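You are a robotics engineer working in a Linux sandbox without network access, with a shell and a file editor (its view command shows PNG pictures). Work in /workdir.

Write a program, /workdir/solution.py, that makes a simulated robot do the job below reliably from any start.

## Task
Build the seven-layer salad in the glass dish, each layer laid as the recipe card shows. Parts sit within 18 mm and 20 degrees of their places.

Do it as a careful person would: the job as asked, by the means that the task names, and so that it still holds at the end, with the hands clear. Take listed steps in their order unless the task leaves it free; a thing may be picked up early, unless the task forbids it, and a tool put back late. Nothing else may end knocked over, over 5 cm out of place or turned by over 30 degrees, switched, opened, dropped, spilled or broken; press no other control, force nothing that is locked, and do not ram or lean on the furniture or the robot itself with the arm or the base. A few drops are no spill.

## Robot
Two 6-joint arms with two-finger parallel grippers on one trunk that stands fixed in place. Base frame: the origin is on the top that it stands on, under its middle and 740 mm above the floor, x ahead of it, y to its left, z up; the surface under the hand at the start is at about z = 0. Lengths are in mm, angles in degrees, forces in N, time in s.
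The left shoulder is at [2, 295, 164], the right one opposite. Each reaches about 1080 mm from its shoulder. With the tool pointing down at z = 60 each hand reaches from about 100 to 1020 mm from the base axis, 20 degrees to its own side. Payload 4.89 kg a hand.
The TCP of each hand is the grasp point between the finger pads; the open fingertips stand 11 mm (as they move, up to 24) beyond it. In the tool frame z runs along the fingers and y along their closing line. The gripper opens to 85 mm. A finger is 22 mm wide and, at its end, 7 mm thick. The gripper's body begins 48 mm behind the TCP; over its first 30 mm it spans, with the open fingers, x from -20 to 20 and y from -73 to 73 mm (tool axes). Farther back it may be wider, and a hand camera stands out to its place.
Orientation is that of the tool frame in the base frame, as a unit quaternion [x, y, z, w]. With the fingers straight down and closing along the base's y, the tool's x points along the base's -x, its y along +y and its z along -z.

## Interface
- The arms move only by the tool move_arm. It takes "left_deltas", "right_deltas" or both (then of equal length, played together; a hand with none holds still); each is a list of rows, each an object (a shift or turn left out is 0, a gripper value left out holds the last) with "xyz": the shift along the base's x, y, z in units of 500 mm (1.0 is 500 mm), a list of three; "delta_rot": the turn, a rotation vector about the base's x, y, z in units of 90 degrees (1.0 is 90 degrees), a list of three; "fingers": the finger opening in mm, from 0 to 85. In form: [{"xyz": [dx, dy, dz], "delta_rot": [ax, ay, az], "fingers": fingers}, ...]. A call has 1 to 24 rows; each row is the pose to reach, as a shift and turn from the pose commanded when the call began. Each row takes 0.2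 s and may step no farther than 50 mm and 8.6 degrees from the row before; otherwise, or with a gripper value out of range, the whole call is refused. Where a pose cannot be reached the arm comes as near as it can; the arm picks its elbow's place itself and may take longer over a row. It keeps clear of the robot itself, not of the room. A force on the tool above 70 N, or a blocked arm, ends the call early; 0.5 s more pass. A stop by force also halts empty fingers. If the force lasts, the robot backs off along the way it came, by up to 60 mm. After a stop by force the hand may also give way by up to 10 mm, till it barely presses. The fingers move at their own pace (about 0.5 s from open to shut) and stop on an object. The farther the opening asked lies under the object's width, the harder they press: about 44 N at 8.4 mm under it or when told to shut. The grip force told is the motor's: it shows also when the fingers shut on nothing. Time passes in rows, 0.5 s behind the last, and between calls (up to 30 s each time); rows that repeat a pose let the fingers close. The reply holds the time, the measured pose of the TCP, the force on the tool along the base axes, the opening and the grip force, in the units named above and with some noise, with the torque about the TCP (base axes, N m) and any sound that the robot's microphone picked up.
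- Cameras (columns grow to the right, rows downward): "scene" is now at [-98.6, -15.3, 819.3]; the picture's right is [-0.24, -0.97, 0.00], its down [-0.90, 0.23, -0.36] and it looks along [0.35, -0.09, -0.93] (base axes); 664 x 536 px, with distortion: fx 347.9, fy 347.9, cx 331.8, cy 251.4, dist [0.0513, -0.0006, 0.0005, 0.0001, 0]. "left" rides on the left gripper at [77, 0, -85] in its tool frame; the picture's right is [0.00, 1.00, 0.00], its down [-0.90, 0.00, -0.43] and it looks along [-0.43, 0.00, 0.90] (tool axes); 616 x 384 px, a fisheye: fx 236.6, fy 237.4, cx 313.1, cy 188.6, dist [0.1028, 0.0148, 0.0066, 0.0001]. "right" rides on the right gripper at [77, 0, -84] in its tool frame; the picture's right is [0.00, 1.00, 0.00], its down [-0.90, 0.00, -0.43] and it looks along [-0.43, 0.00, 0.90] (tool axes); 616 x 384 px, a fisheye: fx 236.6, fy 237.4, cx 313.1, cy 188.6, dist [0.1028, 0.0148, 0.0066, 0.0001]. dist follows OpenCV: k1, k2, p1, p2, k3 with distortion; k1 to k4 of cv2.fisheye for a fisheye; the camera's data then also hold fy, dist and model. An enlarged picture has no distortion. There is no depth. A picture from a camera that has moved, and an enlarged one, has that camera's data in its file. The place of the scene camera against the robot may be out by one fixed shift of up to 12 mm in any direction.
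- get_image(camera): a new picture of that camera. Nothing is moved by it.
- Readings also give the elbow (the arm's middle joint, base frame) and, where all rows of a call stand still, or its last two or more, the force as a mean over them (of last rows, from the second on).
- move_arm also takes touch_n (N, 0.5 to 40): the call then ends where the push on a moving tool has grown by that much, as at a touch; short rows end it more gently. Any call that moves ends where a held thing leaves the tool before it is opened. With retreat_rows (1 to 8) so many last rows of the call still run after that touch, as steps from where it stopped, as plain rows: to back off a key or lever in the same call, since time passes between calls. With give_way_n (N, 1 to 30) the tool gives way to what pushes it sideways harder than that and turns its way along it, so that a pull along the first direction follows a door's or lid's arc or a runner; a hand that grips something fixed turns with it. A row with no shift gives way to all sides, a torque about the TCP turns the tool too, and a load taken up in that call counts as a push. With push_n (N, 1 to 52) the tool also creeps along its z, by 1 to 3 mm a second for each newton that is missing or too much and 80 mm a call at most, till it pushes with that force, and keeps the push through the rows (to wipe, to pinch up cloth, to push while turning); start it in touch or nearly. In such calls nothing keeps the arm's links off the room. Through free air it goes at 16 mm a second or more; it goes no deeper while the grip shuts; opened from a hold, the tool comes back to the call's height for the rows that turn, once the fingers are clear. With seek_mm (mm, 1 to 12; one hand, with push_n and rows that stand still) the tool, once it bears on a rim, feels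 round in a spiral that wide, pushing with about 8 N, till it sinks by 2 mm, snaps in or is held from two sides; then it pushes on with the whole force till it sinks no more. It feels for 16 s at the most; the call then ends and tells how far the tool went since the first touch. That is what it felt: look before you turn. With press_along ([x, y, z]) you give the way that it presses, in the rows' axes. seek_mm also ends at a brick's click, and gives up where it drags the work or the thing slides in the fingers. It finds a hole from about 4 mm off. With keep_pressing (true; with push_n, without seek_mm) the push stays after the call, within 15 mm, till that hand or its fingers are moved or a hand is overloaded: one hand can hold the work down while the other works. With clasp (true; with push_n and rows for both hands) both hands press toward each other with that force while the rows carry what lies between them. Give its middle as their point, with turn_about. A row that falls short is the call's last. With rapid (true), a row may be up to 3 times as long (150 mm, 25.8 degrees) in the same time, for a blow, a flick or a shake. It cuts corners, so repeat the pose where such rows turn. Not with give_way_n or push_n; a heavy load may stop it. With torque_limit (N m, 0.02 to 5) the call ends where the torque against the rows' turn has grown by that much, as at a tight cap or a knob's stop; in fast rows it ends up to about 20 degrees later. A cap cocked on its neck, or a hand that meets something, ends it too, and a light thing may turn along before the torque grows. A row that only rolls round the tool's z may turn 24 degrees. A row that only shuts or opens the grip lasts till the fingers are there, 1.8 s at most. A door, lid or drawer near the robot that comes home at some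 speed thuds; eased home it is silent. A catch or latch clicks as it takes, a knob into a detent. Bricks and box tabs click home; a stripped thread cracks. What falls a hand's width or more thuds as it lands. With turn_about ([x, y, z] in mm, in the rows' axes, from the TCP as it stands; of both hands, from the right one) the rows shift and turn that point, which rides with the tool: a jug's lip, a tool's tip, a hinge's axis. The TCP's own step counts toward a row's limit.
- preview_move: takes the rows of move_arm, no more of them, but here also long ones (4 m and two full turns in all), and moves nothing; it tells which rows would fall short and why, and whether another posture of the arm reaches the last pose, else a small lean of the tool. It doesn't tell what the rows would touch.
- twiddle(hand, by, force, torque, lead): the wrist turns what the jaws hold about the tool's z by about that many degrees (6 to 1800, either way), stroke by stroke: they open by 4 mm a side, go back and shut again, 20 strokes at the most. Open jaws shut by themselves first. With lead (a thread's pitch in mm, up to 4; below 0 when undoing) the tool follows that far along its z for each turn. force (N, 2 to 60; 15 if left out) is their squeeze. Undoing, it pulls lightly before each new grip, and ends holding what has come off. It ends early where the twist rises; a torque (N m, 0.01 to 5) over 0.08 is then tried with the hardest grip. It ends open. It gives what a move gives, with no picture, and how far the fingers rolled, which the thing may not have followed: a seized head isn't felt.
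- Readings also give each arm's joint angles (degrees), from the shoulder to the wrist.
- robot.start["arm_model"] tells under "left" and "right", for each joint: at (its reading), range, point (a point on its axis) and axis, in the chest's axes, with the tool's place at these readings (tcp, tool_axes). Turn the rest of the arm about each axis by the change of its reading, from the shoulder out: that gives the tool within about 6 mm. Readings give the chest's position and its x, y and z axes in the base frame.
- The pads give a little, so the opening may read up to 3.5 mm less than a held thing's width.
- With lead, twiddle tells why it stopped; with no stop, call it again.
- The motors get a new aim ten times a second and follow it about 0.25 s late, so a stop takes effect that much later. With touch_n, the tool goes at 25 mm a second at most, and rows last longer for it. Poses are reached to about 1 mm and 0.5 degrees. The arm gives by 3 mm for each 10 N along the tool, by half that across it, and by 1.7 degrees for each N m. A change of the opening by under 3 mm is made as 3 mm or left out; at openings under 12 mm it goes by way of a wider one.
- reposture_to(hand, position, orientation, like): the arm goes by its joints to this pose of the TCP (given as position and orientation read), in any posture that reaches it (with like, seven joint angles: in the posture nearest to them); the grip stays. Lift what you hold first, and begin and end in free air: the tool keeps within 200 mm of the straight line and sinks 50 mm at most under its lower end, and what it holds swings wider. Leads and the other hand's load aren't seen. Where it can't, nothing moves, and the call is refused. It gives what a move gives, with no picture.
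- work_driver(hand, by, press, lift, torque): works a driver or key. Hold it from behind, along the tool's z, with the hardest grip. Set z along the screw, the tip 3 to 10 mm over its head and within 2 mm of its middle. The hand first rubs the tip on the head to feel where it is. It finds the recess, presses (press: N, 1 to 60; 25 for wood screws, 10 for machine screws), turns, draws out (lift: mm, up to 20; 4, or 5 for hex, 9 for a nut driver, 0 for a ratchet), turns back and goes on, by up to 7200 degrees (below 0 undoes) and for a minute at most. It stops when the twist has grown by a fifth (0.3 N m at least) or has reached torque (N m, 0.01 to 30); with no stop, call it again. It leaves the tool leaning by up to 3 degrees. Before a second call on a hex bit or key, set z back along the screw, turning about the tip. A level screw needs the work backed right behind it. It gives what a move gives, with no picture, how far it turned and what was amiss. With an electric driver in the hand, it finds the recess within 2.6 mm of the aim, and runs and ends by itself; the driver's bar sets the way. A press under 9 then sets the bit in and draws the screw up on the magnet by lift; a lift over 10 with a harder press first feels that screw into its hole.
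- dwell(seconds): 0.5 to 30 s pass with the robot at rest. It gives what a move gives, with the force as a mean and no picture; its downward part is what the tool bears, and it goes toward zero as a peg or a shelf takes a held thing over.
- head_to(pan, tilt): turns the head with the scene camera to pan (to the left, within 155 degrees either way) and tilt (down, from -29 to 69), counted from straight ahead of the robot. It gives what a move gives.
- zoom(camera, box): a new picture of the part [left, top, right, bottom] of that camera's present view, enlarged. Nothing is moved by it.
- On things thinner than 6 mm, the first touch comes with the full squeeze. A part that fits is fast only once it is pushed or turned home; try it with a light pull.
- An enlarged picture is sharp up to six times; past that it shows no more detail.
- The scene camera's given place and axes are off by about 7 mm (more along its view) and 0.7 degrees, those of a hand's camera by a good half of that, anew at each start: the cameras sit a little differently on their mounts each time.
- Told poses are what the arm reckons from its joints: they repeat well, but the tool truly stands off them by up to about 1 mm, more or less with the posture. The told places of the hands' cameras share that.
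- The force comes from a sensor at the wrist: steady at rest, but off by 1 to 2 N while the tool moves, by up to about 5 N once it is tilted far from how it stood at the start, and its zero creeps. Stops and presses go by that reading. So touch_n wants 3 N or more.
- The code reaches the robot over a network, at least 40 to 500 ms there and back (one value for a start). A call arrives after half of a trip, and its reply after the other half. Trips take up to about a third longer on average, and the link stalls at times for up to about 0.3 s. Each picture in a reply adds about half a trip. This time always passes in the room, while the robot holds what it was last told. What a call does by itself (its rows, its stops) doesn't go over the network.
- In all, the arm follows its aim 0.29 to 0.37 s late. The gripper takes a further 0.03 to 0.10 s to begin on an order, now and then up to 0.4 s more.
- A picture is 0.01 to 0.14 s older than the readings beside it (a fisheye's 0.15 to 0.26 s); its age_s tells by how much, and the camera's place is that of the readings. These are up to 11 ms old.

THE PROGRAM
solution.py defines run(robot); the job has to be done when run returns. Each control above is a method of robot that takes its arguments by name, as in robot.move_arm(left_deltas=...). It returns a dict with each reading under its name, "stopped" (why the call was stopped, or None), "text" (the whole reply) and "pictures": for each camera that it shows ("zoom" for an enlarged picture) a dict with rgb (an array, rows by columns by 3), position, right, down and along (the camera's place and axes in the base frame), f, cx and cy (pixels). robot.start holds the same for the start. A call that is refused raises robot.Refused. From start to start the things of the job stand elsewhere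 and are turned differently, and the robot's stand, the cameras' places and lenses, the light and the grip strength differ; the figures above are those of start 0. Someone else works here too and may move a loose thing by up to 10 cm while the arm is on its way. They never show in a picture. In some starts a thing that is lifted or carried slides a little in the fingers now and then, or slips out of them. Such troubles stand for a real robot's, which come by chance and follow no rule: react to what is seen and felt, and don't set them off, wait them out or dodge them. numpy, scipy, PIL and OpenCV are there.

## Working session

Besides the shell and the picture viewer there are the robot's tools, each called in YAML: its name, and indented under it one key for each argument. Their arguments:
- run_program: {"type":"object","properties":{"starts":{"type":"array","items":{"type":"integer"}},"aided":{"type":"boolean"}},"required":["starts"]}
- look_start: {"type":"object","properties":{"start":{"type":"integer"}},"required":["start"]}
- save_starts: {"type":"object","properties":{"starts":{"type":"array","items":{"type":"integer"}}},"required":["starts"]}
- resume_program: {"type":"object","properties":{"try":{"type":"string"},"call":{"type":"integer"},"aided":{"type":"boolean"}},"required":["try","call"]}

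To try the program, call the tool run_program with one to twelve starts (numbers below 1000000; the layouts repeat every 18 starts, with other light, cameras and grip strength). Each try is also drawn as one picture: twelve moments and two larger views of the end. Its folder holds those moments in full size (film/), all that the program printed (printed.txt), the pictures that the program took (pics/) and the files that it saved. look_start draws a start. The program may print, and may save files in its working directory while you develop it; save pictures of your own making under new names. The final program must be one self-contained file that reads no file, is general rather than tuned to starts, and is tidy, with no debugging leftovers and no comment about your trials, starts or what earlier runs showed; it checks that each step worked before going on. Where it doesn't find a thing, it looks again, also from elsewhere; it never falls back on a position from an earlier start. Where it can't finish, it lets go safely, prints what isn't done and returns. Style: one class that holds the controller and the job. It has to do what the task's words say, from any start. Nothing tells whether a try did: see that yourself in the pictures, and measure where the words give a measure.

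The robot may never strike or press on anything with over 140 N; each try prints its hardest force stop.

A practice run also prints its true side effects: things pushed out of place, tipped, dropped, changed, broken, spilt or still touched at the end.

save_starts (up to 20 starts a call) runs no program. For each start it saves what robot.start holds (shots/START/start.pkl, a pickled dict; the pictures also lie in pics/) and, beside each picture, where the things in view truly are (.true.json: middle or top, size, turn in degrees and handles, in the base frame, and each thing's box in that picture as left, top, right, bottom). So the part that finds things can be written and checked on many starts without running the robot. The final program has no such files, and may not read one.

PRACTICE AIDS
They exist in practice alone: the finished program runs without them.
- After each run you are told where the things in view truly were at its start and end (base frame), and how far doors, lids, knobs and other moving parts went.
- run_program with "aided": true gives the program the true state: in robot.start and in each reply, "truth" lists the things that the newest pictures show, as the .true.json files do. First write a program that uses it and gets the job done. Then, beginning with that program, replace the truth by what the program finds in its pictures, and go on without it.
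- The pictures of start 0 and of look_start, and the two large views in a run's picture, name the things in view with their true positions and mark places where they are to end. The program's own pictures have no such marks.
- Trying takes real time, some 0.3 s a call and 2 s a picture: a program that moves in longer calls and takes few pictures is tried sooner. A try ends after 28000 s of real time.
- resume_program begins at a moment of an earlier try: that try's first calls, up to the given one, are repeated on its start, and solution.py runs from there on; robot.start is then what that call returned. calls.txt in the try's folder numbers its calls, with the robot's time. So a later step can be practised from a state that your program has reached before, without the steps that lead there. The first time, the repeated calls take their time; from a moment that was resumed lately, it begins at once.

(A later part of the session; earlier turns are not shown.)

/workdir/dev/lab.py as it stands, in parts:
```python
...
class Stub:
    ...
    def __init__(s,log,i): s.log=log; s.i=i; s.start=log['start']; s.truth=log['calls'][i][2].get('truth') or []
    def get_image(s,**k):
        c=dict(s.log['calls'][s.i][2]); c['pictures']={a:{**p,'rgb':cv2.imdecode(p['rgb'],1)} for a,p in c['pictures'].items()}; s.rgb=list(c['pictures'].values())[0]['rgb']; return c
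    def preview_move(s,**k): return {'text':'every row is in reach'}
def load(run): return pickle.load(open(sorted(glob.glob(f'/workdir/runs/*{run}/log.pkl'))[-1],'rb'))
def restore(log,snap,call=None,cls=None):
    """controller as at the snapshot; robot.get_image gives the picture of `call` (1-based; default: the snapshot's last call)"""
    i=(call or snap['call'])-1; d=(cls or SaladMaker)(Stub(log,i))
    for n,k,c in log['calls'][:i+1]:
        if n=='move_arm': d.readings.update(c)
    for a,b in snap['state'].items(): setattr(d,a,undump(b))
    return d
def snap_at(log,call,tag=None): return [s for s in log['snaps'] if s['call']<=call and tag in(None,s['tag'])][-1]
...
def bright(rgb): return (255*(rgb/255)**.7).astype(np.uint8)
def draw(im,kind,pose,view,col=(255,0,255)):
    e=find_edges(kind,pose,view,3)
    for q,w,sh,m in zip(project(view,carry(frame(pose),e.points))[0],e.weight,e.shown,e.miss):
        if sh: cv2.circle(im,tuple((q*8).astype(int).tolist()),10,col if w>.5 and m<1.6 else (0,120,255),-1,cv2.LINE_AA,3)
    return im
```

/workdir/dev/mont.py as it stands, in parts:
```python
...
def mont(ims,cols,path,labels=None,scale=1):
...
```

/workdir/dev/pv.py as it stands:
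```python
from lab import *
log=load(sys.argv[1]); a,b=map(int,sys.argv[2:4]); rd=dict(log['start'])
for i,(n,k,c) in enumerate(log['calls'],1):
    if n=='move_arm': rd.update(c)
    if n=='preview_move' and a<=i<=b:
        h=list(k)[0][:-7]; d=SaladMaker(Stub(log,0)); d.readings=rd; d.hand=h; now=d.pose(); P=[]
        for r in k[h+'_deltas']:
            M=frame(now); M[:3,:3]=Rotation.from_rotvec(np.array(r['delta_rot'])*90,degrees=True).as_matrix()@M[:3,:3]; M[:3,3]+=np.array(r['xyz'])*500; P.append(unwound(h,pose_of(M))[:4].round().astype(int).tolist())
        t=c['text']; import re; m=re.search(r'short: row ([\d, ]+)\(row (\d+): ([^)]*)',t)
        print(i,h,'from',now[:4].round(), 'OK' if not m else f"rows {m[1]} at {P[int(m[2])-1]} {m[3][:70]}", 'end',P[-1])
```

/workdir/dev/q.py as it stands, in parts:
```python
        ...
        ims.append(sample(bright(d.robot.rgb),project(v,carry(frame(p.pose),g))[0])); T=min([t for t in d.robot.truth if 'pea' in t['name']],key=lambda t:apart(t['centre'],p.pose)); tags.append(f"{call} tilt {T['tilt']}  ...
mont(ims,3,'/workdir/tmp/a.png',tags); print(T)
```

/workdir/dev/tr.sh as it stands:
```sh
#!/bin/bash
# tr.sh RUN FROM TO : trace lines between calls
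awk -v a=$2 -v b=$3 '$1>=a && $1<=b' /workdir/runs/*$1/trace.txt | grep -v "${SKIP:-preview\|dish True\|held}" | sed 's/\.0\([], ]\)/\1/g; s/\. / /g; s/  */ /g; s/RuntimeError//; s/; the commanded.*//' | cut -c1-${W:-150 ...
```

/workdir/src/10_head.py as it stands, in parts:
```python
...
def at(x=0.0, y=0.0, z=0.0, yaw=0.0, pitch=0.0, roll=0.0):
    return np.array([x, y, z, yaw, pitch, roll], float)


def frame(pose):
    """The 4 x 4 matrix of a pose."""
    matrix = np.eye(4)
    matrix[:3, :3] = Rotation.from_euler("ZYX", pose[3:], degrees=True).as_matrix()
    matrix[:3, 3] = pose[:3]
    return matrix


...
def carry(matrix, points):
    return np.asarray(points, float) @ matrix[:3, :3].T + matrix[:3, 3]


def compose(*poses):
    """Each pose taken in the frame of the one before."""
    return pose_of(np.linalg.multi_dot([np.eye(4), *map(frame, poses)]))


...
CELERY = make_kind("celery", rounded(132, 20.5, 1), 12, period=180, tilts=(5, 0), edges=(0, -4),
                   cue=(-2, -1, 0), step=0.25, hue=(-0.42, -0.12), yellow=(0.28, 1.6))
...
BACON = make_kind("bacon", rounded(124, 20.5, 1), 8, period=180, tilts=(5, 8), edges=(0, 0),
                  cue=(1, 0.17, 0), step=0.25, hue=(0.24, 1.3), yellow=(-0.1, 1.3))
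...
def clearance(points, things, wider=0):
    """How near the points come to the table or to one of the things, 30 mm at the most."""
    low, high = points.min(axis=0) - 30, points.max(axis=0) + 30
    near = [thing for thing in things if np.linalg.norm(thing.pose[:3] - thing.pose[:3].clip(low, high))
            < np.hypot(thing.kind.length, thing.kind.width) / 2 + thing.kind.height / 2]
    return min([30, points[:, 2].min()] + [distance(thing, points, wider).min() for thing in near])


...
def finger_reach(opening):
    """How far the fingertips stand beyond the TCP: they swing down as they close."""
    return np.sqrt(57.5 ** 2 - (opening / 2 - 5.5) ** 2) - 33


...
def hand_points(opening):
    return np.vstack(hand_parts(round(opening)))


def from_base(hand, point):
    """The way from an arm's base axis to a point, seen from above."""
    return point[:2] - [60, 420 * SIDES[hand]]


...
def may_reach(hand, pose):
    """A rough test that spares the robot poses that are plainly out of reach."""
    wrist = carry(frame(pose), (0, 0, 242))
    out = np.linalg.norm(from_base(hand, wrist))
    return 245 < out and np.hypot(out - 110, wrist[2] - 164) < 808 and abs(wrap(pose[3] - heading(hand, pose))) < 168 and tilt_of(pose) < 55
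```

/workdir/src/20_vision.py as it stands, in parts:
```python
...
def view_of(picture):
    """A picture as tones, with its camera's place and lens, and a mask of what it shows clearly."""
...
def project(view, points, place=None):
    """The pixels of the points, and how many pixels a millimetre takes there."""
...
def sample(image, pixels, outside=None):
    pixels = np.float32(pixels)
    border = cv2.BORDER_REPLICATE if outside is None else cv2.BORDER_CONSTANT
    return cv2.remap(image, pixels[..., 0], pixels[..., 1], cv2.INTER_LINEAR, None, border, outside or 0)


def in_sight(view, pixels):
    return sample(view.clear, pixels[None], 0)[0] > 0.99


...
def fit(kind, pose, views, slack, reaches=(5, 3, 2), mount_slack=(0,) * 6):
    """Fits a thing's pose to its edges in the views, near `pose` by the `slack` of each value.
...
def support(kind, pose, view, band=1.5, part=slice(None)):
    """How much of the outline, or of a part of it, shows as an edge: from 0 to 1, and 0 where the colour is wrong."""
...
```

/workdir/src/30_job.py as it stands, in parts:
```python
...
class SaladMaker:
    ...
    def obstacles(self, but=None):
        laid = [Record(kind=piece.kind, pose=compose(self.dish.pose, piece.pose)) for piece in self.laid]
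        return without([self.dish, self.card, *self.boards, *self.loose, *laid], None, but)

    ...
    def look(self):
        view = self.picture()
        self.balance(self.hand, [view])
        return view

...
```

```bash
cd /workdir/dev; n=$(grep -m1 "== bacon" ../runs/020_start1043/trace.txt | awk '{print $1}'); W=170 ./tr.sh 020_start1043 $n 960 | grep -v "plan1.5\|plan0" | head -50; W=250 SKIP=zzz ./tr.sh 020_start1043 945 960; python3 pv.py 020_start1043 460 510 | cut -c1-220
```

```text
 434 528 laid [2.2 0.7 0.2] ERR [0.6 0.8 0 ] yaw 0.3 tilt 0/0
 434 528 == bacon left [ 323.5 -241 16 85.5 0 -0 ]
 440 534 inspect True at [ 325 -222.9 16 86.4 0 -0 ] ERR [ 1 -0.9 0 ] yaw 0.4 tilt 0/0
 441 534 plan4 [ 325 -222.9 37.9 -93.6 0 0 ] hold [ -0 -0 -21.9 180 0 0 ] open 41 0.1s
 446 541 fingers 16.5-> 20 9.1 [0.6, -1.1, -0.4] z 38.2
 459 554 fingers 25.5-> 25.5 0.2 [0.2, -0.4, -0.2] z 105.5
 464 558 laid [ -1.1 -17.4 179.6] ERR [0.7 0.2 0 ] yaw -0.3 tilt 0/0
 468 569 == bacon right [182.8 474 4 93.3 0 -0 ]
 483 578 inspect True at [183.1 473.9 4 93.5 0 -0 ] ERR [ 1.1 -0.1 0 ] yaw -0.5 tilt 0/0
 483 578 plan4 none 0.3s
 519 578 SHOVE False bacon [183.1 473.9 4 93.5] by [0 0 0 0.] ERR [ 1.1 -0.1 0 ] yaw -0.5 tilt 0/0
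 519 578 SETBACK ('the right hand has no free grip on the bacon')
 519 578 == bacon right [183.1 473.9 4 93.5 0 -0 ]
 534 594 inspect True at [183.3 473.8 4 93.6 0 -0 ] ERR [ 1.3 -0.2 0 ] yaw -0.4 tilt 0/0
 534 594 plan4 none 0.3s
 570 594 SHOVE False bacon [183.3 473.8 4 93.6] by [0 0 0 0.] ERR [ 1.3 -0.2 0 ] yaw -0.4 tilt 0/0
 570 594 SETBACK ('the right hand has no free grip on the bacon')
 570 594 == bacon right [183.3 473.8 4 93.6 0 -0 ]
 585 611 inspect True at [183.2 473.8 4 93.6 0 -0 ] ERR [ 1.2 -0.2 0 ] yaw -0.4 tilt 0/0
 585 611 plan4 none 0.3s
 585 611 SETBACK ('the right hand has no free grip on the bacon')
 585 611 == bacon right [183.2 473.8 4 93.6 0 -0 ]
 600 620 inspect True at [183.3 473.8 4 93.5 0 -0 ] ERR [ 1.3 -0.2 0 ] yaw -0.5 tilt 0/0
 600 620 plan4 none 0.3s
 636 620 SHOVE False bacon [183.3 473.8 4 93.5] by [0 0 0 0.] ERR [ 1.3 -0.2 0 ] yaw -0.5 tilt 0/0
 636 620 SETBACK ('the right hand has no free grip on the bacon')
 636 620 == bacon right [183.3 473.8 4 93.5 0 -0 ]
 651 636 inspect True at [183.4 473.9 4 93.7 0 -0 ] ERR [ 1.4 -0.1 0 ] yaw -0.3 tilt 0/0
 651 636 plan4 none 0.3s
 687 636 SHOVE False bacon [183.4 473.9 4 93.7] by [0 0 0 0.] ERR [ 1.4 -0.1 0 ] yaw -0.3 tilt 0/0
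 687 636 SETBACK ('the right hand has no free grip on the bacon')
 687 636 == bacon right [183.4 473.9 4 93.7 0 -0 ]
 702 652 inspect True at [183.2 473.9 4 93.5 0 -0 ] ERR [ 1.2 -0.1 0 ] yaw -0.5 tilt 0/0
 702 652 plan4 none 0.3s
 702 652 SETBACK ('the right hand has no free grip on the bacon')
 702 652 == bacon right [183.2 473.9 4 93.5 0 -0 ]
 717 661 inspect True at [183.2 473.7 4 93.6 0 -0 ] ERR [ 1.2 -0.3 0 ] yaw -0.4 tilt 0/0
 717 661 plan4 none 0.3s
 753 661 SHOVE False bacon [183.2 473.7 4 93.6] by [0 0 0 0.] ERR [ 1.2 -0.3 0 ] yaw -0.4 tilt 0/0
 753 661 SETBACK ('the right hand has no free grip on the bacon')
 757 681 == bacon left [183.2 473.7 4 93.6 0 -0 ]
 765 688 inspect True at [183.4 474.1 4 94.5 0 -0 ] ERR [1.4 0.1 0 ] yaw 0.5 tilt 0/0
 765 688 plan4 none 0.2s
 765 688 SHOVE False bacon [183.4 474.1 4 94.5] by [0 0 0 0.] ERR [1.4 0.1 0 ] yaw 0.5 tilt 0/0
 765 688 SETBACK ('the left hand has no free grip on the bacon')
 771 705 == bacon right [183.4 474.1 4 94.5 0 -0 ]
 780 712 inspect True at [183.4 474.4 4 93.6 0 -0 ] ERR [1.4 0.4 0 ] yaw -0.4 tilt 0/0
 780 712 plan4 none 0.3s
 780 712 SETBACK ('the right hand has no free grip on the bacon')
 784 726 == bacon left [183.4 474.4 4 93.6 0 -0 ]
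 949 880 inspect True at [183.6 474.1 4 94.1 0 -0 ] ERR [1.6 0.1 0 ] yaw 0.1 tilt 0/0
 949 880 plan4 none 0.3s
 949 880 SHOVE False bacon [183.6 474.1 4 94.1] by [0 0 0 0.] ERR [1.6 0.1 0 ] yaw 0.1 tilt 0/0
 949 880 plan1.5 none 0.3s
 949 880 plan0 none 0.2s
 949 880 SETBACK ('the left hand has no free grip on the bacon')
 950 880 preview: left hand would fall short: row 1 (row 1: the arm would meet the robot's body; short by 408 mm and 43 degrees; another posture of the arm reaches 
 951 880 preview: left hand would fall short: row 2 (row 2: the arm would meet the robot's body; short by 394 mm and 42 degrees; another posture of the arm reaches 
 952 880 preview: left hand would fall short: row 2, 3, 4, 5 (row 2: the arm would meet the robot's body; short by 236 mm and 0 degrees; another posture of the arm 
 953 885 move: None ["left hand out of reach, approached as far as the arm can: row 6 (row 6: the arm would meet the robot's body; short by 34 mm and 4 degree"] {'left_contact_force': [0.8, 0, -0.9], 'right_contact_force': [0.9, -0.1, -0.5]}
 953 885 SETBACK ('the left arm fell short')
462 left from [263. 118. 147. -90.] OK end [282, 81, 185, -90]
465 left from [281.  82. 185. -90.] OK end [200, 170, 300, -45]
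469 right from [ 200. -170.  300.   45.] OK end [234, 452, 135, -87]
472 right from [234. 452. 135. -87.] rows 1  at [134, 446, 135, -86] the arm would meet the other arm; short by 75.0 mm and 0.0 degrees; no end [134, 446, 135, -86]
473 right from [234. 452. 135. -87.] rows 2, 3  at [134, 446, 150, -86] the arm would meet the other arm; short by 73.0 mm and 0.0 degrees; no end [134, 446, 135, -86]
474 right from [234. 452. 135. -87.] rows 3, 4  at [134, 446, 150, -86] the arm would meet the other arm; short by 97.0 mm and 0.0 degrees; no end [134, 446, 135, -86]
475 right from [234. 452. 135. -87.] rows 1  at [184, 449, 135, -41] the arm would meet the other arm; short by 23.0 mm and 20.0 degrees; n end [184, 449, 135, -41]
476 right from [234. 452. 135. -87.] rows 2, 3  at [184, 449, 150, -41] the arm would meet the other arm; short by 13.0 mm and 12.0 degrees; n end [184, 449, 135, -41]
477 right from [234. 452. 135. -87.] rows 5  at [184, 449, 135, -41] the arm would meet the other arm; short by 15.0 mm and 0.0 degrees; no end [184, 449, 135, -41]
478 right from [234. 452. 135. -87.] rows 1  at [187, 399, 135, -41] the arm would meet the other arm; short by 5.0 mm and 3.0 degrees; no  end [187, 399, 135, -41]
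479 right from [234. 452. 135. -87.] rows 3  at [187, 399, 135, -41] the arm would meet the other arm; short by 12.0 mm and 0.0 degrees; no end [187, 399, 135, -41]
480 right from [234. 452. 135. -87.] rows 5  at [187, 399, 135, -41] the arm would meet the other arm; short by 12.0 mm and 0.0 degrees; no end [187, 399, 135, -41]
481 right from [234. 452. 135. -87.] OK end [215, 351, 135, 4]
484 right from [216. 350. 135.   4.] rows 1, 2, 3, 4, 5  at [203, 392, 115, 64] the arm would meet the other arm; short by 8.0 mm and 11.0 degrees; no end [149, 472, 30, 183]
485 right from [216. 350. 135.   4.] rows 3, 4, 5, 6, 7  at [190, 433, 150, 124] the arm would meet the other arm; short by 43.0 mm and 59.0 degrees; n end [149, 472, 30, 183]
486 right from [216. 350. 135.   4.] rows 6, 7, 8, 9  at [177, 474, 150, 183] joint 3 at its end (1 is at the shoulder end [149, 472, 30, 183]
487 right from [216. 350. 135.   4.] rows 1, 2, 3  at [177, 474, 75, 3] the arm would meet the other arm; short by 102.0 mm and 0.0 degrees; n end [149, 472, 30, 3]
488 right from [216. 350. 135.   4.] rows 2, 3, 4, 5  at [177, 474, 150, 3] the arm would meet the other arm; short by 67.0 mm and 0.0 degrees; no end [149, 472, 30, 3]
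489 right from [216. 350. 135.   4.] rows 3, 4, 5, 6  at [177, 474, 150, 3] the arm would meet the other arm; short by 60.0 mm and 0.0 degrees; no end [149, 472, 30, 3]
490 right from [216. 350. 135.   4.] rows 2, 3, 4  at [177, 474, 77, 93] the arm would meet the other arm; short by 72.0 mm and 46.0 degrees; n end [149, 472, 32, 93]
491 right from [216. 350. 135.   4.] rows 3, 4, 5, 6  at [177, 474, 150, 93] the arm would meet the other arm; short by 62.0 mm and 43.0 degrees; n end [149, 472, 32, 93]
492 right from [216. 350. 135.   4.] rows 5, 6, 7, 8  at [177, 474, 150, 93] the arm would meet the other arm; short by 86.0 mm and 0.0 degrees; no end [149, 472, 32, 93]
493 right from [216. 350. 135.   4.] rows 1, 2, 3, 4  at [196, 412, 106, -41] the arm would meet the other arm; short by 37.0 mm and 24.0 degrees; n end [149, 472, 32, -87]
494 right from [216. 350. 135.   4.] rows 3, 4, 5, 6  at [177, 474, 150, -87] the arm would meet the other arm; short by 48.0 mm and 33.0 degrees; n end [149, 472, 32, -87]
495 right from [216. 350. 135.   4.] rows 5, 6, 7, 8  at [177, 474, 150, -87] the arm would meet the other arm; short by 86.0 mm and 0.0 degrees; no end [149, 472, 32, -87]
496 right from [216. 350. 135.   4.] rows 2, 3, 4  at [183, 474, 77, 93] the arm would meet the other arm; short by 67.0 mm and 43.0 degrees; n end [155, 472, 32, 93]
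497 right from [216. 350. 135.   4.] rows 3, 4, 5, 6  at [183, 474, 150, 93] the arm would meet the other arm; short by 57.0 mm and 40.0 degrees; n end [155, 472, 32, 93]
498 right from [216. 350. 135.   4.] rows 5, 6, 7, 8  at [183, 474, 150, 93] the arm would meet the other arm; short by 80.0 mm and 0.0 degrees; no end [155, 472, 32, 93]
499 right from [216. 350. 135.   4.] rows 1, 2, 3, 4  at [199, 412, 106, -41] the arm would meet the other arm; short by 35.0 mm and 23.0 degrees; n end [155, 472, 32, -87]
500 right from [216. 350. 135.   4.] rows 3, 4, 5, 6  at [183, 474, 150, -87] the arm would meet the other arm; short by 44.0 mm and 32.0 degrees; n end [155, 472, 32, -87]
501 right from [216. 350. 135.   4.] rows 5, 6, 7, 8  at [183, 474, 150, -87] the arm would meet the other arm; short by 80.0 mm and 0.0 degrees; no end [155, 472, 32, -87]
502 right from [216. 350. 135.   4.] rows 1, 2, 3, 4, 5  at [203, 392, 116, 64] the arm would meet the other arm; short by 8.0 mm and 11.0 degrees; no end [149, 472, 32, 183]
503 right from [216. 350. 135.   4.] rows 3, 4, 5, 6, 7  at [190, 433, 150, 124] the arm would meet the other arm; short by 43.0 mm and 59.0 degrees; n end [149, 472, 32, 183]
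504 right from [216. 350. 135.   4.] rows 6, 7, 8, 9  at [177, 474, 150, 183] joint 3 at its end (1 is at the shoulder end [149, 472, 32, 183]
505 right from [216. 350. 135.   4.] rows 1, 2, 3  at [177, 474, 77, 3] the arm would meet the other arm; short by 101.0 mm and 0.0 degrees; n end [149, 472, 32, 3]
506 right from [216. 350. 135.   4.] rows 2, 3, 4, 5  at [177, 474, 150, 3] the arm would meet the other arm; short by 67.0 mm and 0.0 degrees; no end [149, 472, 32, 3]
507 right from [216. 350. 135.   4.] rows 3, 4, 5, 6  at [177, 474, 150, 3] the arm would meet the other arm; short by 60.0 mm and 0.0 degrees; no end [149, 472, 32, 3]
508 right from [216. 350. 135.   4.] rows 2, 3, 4  at [177, 474, 77, 93] the arm would meet the other arm; short by 72.0 mm and 46.0 degrees; n end [149, 472, 32, 93]
509 right from [216. 350. 135.   4.] rows 3, 4, 5, 6  at [177, 474, 150, 93] the arm would meet the other arm; short by 62.0 mm and 43.0 degrees; n end [149, 472, 32, 93]
510 right from [216. 350. 135.   4.] rows 5, 6, 7, 8  at [177, 474, 150, 93] the arm would meet the other arm; short by 86.0 mm and 0.0 degrees; no end [149, 472, 32, 93]
```

```bash
cd /workdir/dev; python3 pv.py 020_start1043 755 768 | cut -c1-200; python3 pv.py 020_start1043 948 953 | cut -c1-200; cat > /workdir/tmp/t1.py <<'E'
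import sys; sys.path.insert(0,'/workdir/dev')
from lab import *
ims=[]
for run in ('020_start1043','020_start1040'):
    log=load(run); c=next(c for n,k,c in log['calls'] if n=='get_image'); p=dict(c['pictures']['scene']); p['rgb']=cv2.imdecode(p['rgb'],1); v=view_of(p)
    ahead,aside=np.arange(950,-450,-1.6),np.arange(1000,-1000,-2.2)
    ahead=np.arange(950,-450,-2.2)
    g=np.dstack([*np.meshgrid(ahead,aside,indexing='ij'),np.zeros((len(ahead),len(aside)))]); im=sample(p['rgb'],project(v,g)[0],0).copy()
    for x in range(-400,901,200): cv2.putText(im,str(x),(2,int((950-x)/2.2)),0,.45,(255,0,0)); cv2.line(im,(40,int((950-x)/2.2)),(2000,int((950-x)/2.2)),(255,0,0))
    for y in range(-800,801,200): cv2.putText(im,str(y),(int((1000-y)/2.2),12),0,.45,(255,0,0)); cv2.line(im,(int((1000-y)/2.2),15),(int((1000-y)/2.2),2000),(255,0,0))
    ims.append(im)
mont(ims,2,'/workdir/tmp/a.png',['',''])
E
python3 /workdir/tmp/t1.py
```

```text
758 left from [199. 170. 300. -45.] rows 1  at [278, 555, 135, -41] the arm would meet the robot's body; short by 198.0 mm and 2.0 degrees end [278, 555, 135, -41]
759 left from [199. 170. 300. -45.] rows 1, 2  at [278, 555, 150, -41] the arm would meet the robot's body; short by 172.0 mm and 1.0 degrees end [278, 555, 135, -41]
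760 left from [199. 170. 300. -45.] OK end [278, 555, 135, -41]
763 left from [278. 554. 135. -42.] OK end [250, 579, 135, 4]
766 left from [251. 579. 135.   4.] rows 1  at [200, 170, 300, -45] the arm would meet the robot's body; short by 368.0 mm and 41.0 degree end [200, 170, 300, -45]
767 left from [251. 579. 135.   4.] rows 2  at [200, 170, 300, -45] the arm would meet the robot's body; short by 355.0 mm and 40.0 degree end [200, 170, 300, -45]
768 left from [251. 579. 135.   4.] OK end [200, 170, 300, -45]
950 left from [223. 602. 135.   4.] rows 1  at [200, 170, 300, -45] the arm would meet the robot's body; short by 408.0 mm and 43.0 degree end [200, 170, 300, -45]
951 left from [223. 602. 135.   4.] rows 2  at [200, 170, 300, -45] the arm would meet the robot's body; short by 394.0 mm and 42.0 degree end [200, 170, 300, -45]
952 left from [223. 602. 135.   4.] rows 2, 3, 4, 5  at [252, 301, 190, 4] the arm would meet the robot's body; short by 236.0 mm and 0.0 degrees end [200, 170, 300, -45]
```

View /workdir/tmp/a.png

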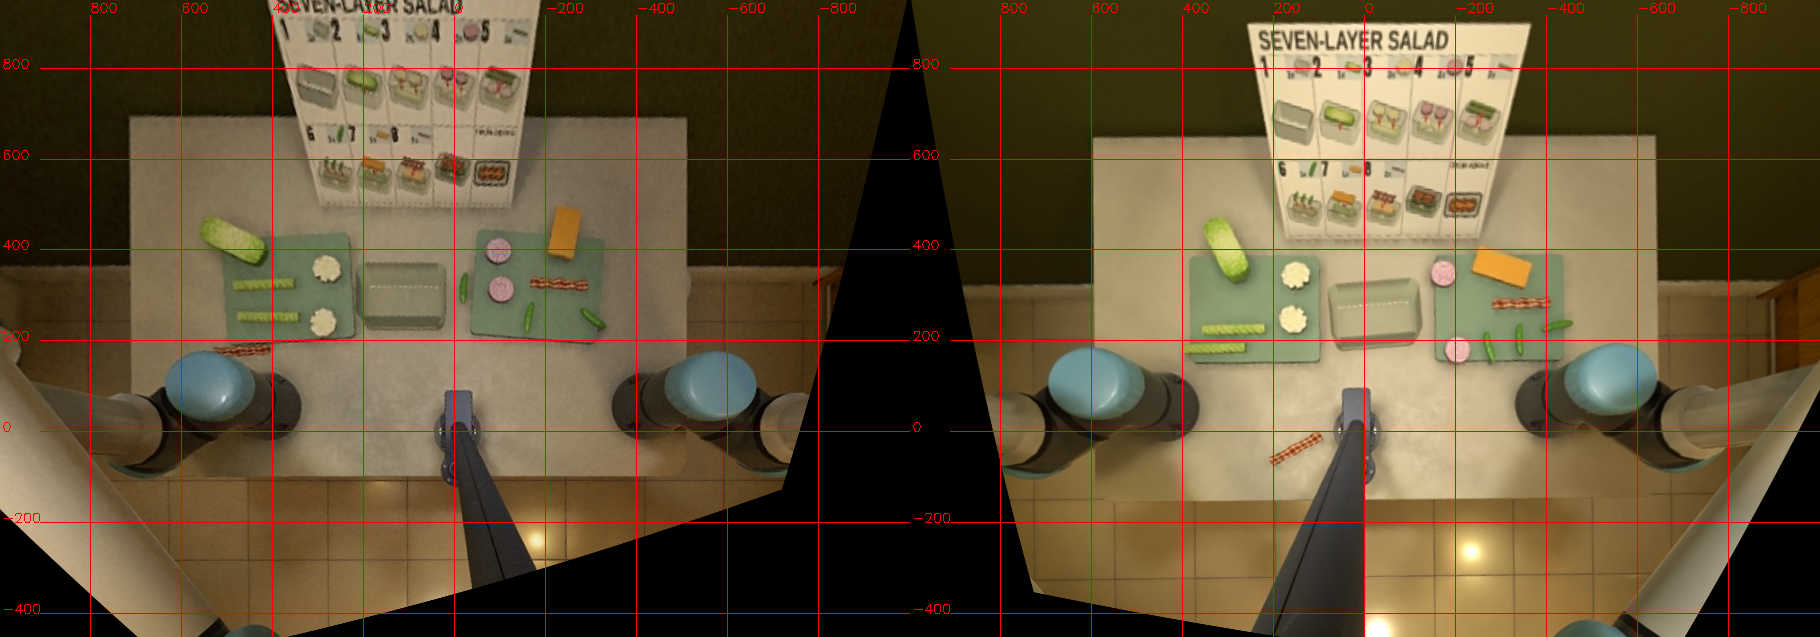

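```bash
cd /workdir/dev; cat > /workdir/tmp/t1.py <<'E'
import sys; sys.path.insert(0,'/workdir/dev')
from lab import *
log=load('020_start1043'); sn=snap_at(log,765,'plan'); d=restore(log,sn)
piece=next(p for p in d.loose if p.kind is BACON); things=d.obstacles(but=piece); print(d.hand,piece.pose,[b.pose for b in d.boards])
kind=BACON
for turn,shift,pitch in product((0,180),(28,40,50),(-50,-38,-25,25,38,50)):
    width=20.5; opening=width+6
    pose=compose(piece.pose,at(shift,0,kind.height/2-6.5,turn,pitch),at(x=-np.clip(pitch/2.5,-11,11),z=finger_reach(width-3)))
    if may_reach('left',pose):
        w=carry(frame(pose),(0,0,242)); print(turn,shift,pitch,pose,'r',np.linalg.norm(from_base('left',w)).round(),[round(clearance(carry(frame(pose),hand_points(opening)),things,r),1) for r in (0,1.5,4)])
E
python3 /workdir/tmp/t1.py
```

```text
left [183.4 474.1   4.   94.5   0.   -0. ] [array([317.7, 371.9,   6. , -86.2,   0. ,   0. ]), array([ 322.6, -177. ,    6. ,   85.5,    0. ,    0. ])]
0 28 38 [180.7 508.4  27.5  94.5  38.    0. ] r 261.0 [np.float64(-5.1), np.float64(-5.7), np.float64(-5.7)]
0 28 50 [180.3 513.7  25.6  94.5  50.    0. ] r 298.0 [np.float64(-4.2), np.float64(-4.6), np.float64(-4.6)]
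0 40 38 [179.8 520.4  27.5  94.5  38.    0. ] r 271.0 [np.float64(0.5), np.float64(-1.0), np.float64(-1.2)]
0 40 50 [179.4 525.6  25.6  94.5  50.    0. ] r 309.0 [np.float64(1.8), np.float64(1.5), np.float64(1.0)]
0 50 38 [179.  530.3  27.5  94.5  38.    0. ] r 280.0 [np.float64(1.8), np.float64(1.8), np.float64(1.8)]
0 50 50 [178.6 535.6  25.6  94.5  50.    0. ] r 318.0 [np.float64(1.8), np.float64(1.8), np.float64(1.8)]
```

```bash
cd /workdir/dev; cat > /workdir/tmp/t1.py <<'E'
import sys; sys.path.insert(0,'/workdir/dev')
from lab import *
log=load('020_start1035'); ims=[]
def hue(kind,pose,view):
    pixels=project(view,carry(frame(pose),kind.face))[0]; sh=sample(view.tones,pixels[None])[0][in_sight(view,pixels)]
    m=np.median(sh[sh[:,2]<=np.percentile(sh[:,2],65)],axis=0); return round(float(m[0]+.17*m[1]),2),round(float(-m[1]),2)
G=[i for i,(n,k,c) in enumerate(log['calls'],1) if n=='get_image' and 220<i<300]
print(G)
for call in G[:2]+G[-6:]:
    sn=snap_at(log,call); d=restore(log,sn,call); v=d.look(); p=at(200,157,6,-15)
    f=fit(CELERY,p,[v],CELERY.slack*(1,1,0,1,0,0)); print(call,d.hand,f,round(support(CELERY,f,v),2),hue(CELERY,f,v))
    im=draw(bright(d.robot.rgb),CELERY,f,v); c=project(v,p[:3])[0].astype(int); ims.append(cv2.resize(cv2.getRectSubPix(im,(200,200),tuple(map(float,c))),None,fx=2.3,fy=2.3,interpolation=cv2.INTER_CUBIC))
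mont(ims,4,'/workdir/tmp/a.png',['']*8)
E
python3 /workdir/tmp/t1.py; W=170 ./tr.sh 020_start1035 250 300
```

```text
[223, 226, 232, 235, 238, 244, 248, 252, 259, 262, 265, 272, 275, 278, 281, 287, 290, 293, 296]
223 left [201.1 159.    6.  -13.6   0.    0. ] 0.69 (-0.28, 1.05)
226 left [200.7 157.    6.  -15.1   0.    0. ] 0.57 (-0.31, 0.69)
278 left [200.8 158.8   6.  -14.4   0.    0. ] 0.79 (-0.29, 0.94)
281 left [200.5 157.2   6.  -15.    0.    0. ] 0.55 (-0.31, 0.68)
287 right [200.4 156.7   6.  -14.    0.    0. ] 0.67 (-0.29, 0.72)
290 right [200.2 156.9   6.  -17.4   0.    0. ] 0.51 (-0.27, 0.64)
293 right [200.5 156.6   6.  -14.    0.    0. ] 0.7 (-0.29, 0.74)
296 right [199.9 155.1   6.  -14.7   0.    0. ] 0.73 (-0.29, 0.72)
 254 326 fingers 25.5-> 25.5 0.1 [-0.1, -0.1, 0.3] z 75.8
 259 330 laid [ 1.3 -18.5 -0.3] ERR [-0.3 -0.9 0 ] yaw 0.4 tilt 0/0
 259 330 == celery right [207.8 162.8 -14.8 -18.6 -19.1 0 ]
 265 335 SETBACK ('the two views of the celery do not agree')
 269 347 == celery left [176.1 168.3 -33.6 -15.5 -2.2 0 ]
 275 351 SETBACK ('the two views of the celery do not agree')
 275 351 == celery left [211.3 164.1 -42.9 -14.1 0.8 0 ]
 281 356 SETBACK ('the two views of the celery do not agree')
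 284 365 == celery right [237.2 157.1 -45.4 -14 1.2 0 ]
 290 370 SETBACK ('the two views of the celery do not agree')
 290 370 == celery right [227.9 157.2 -36 -13 5.3 0 ]
 296 374 SETBACK ('the two views of the celery do not agree')
 300 386 == celery left [231.4 156.9 -36.8 -12.7 6.6 0 ]
```

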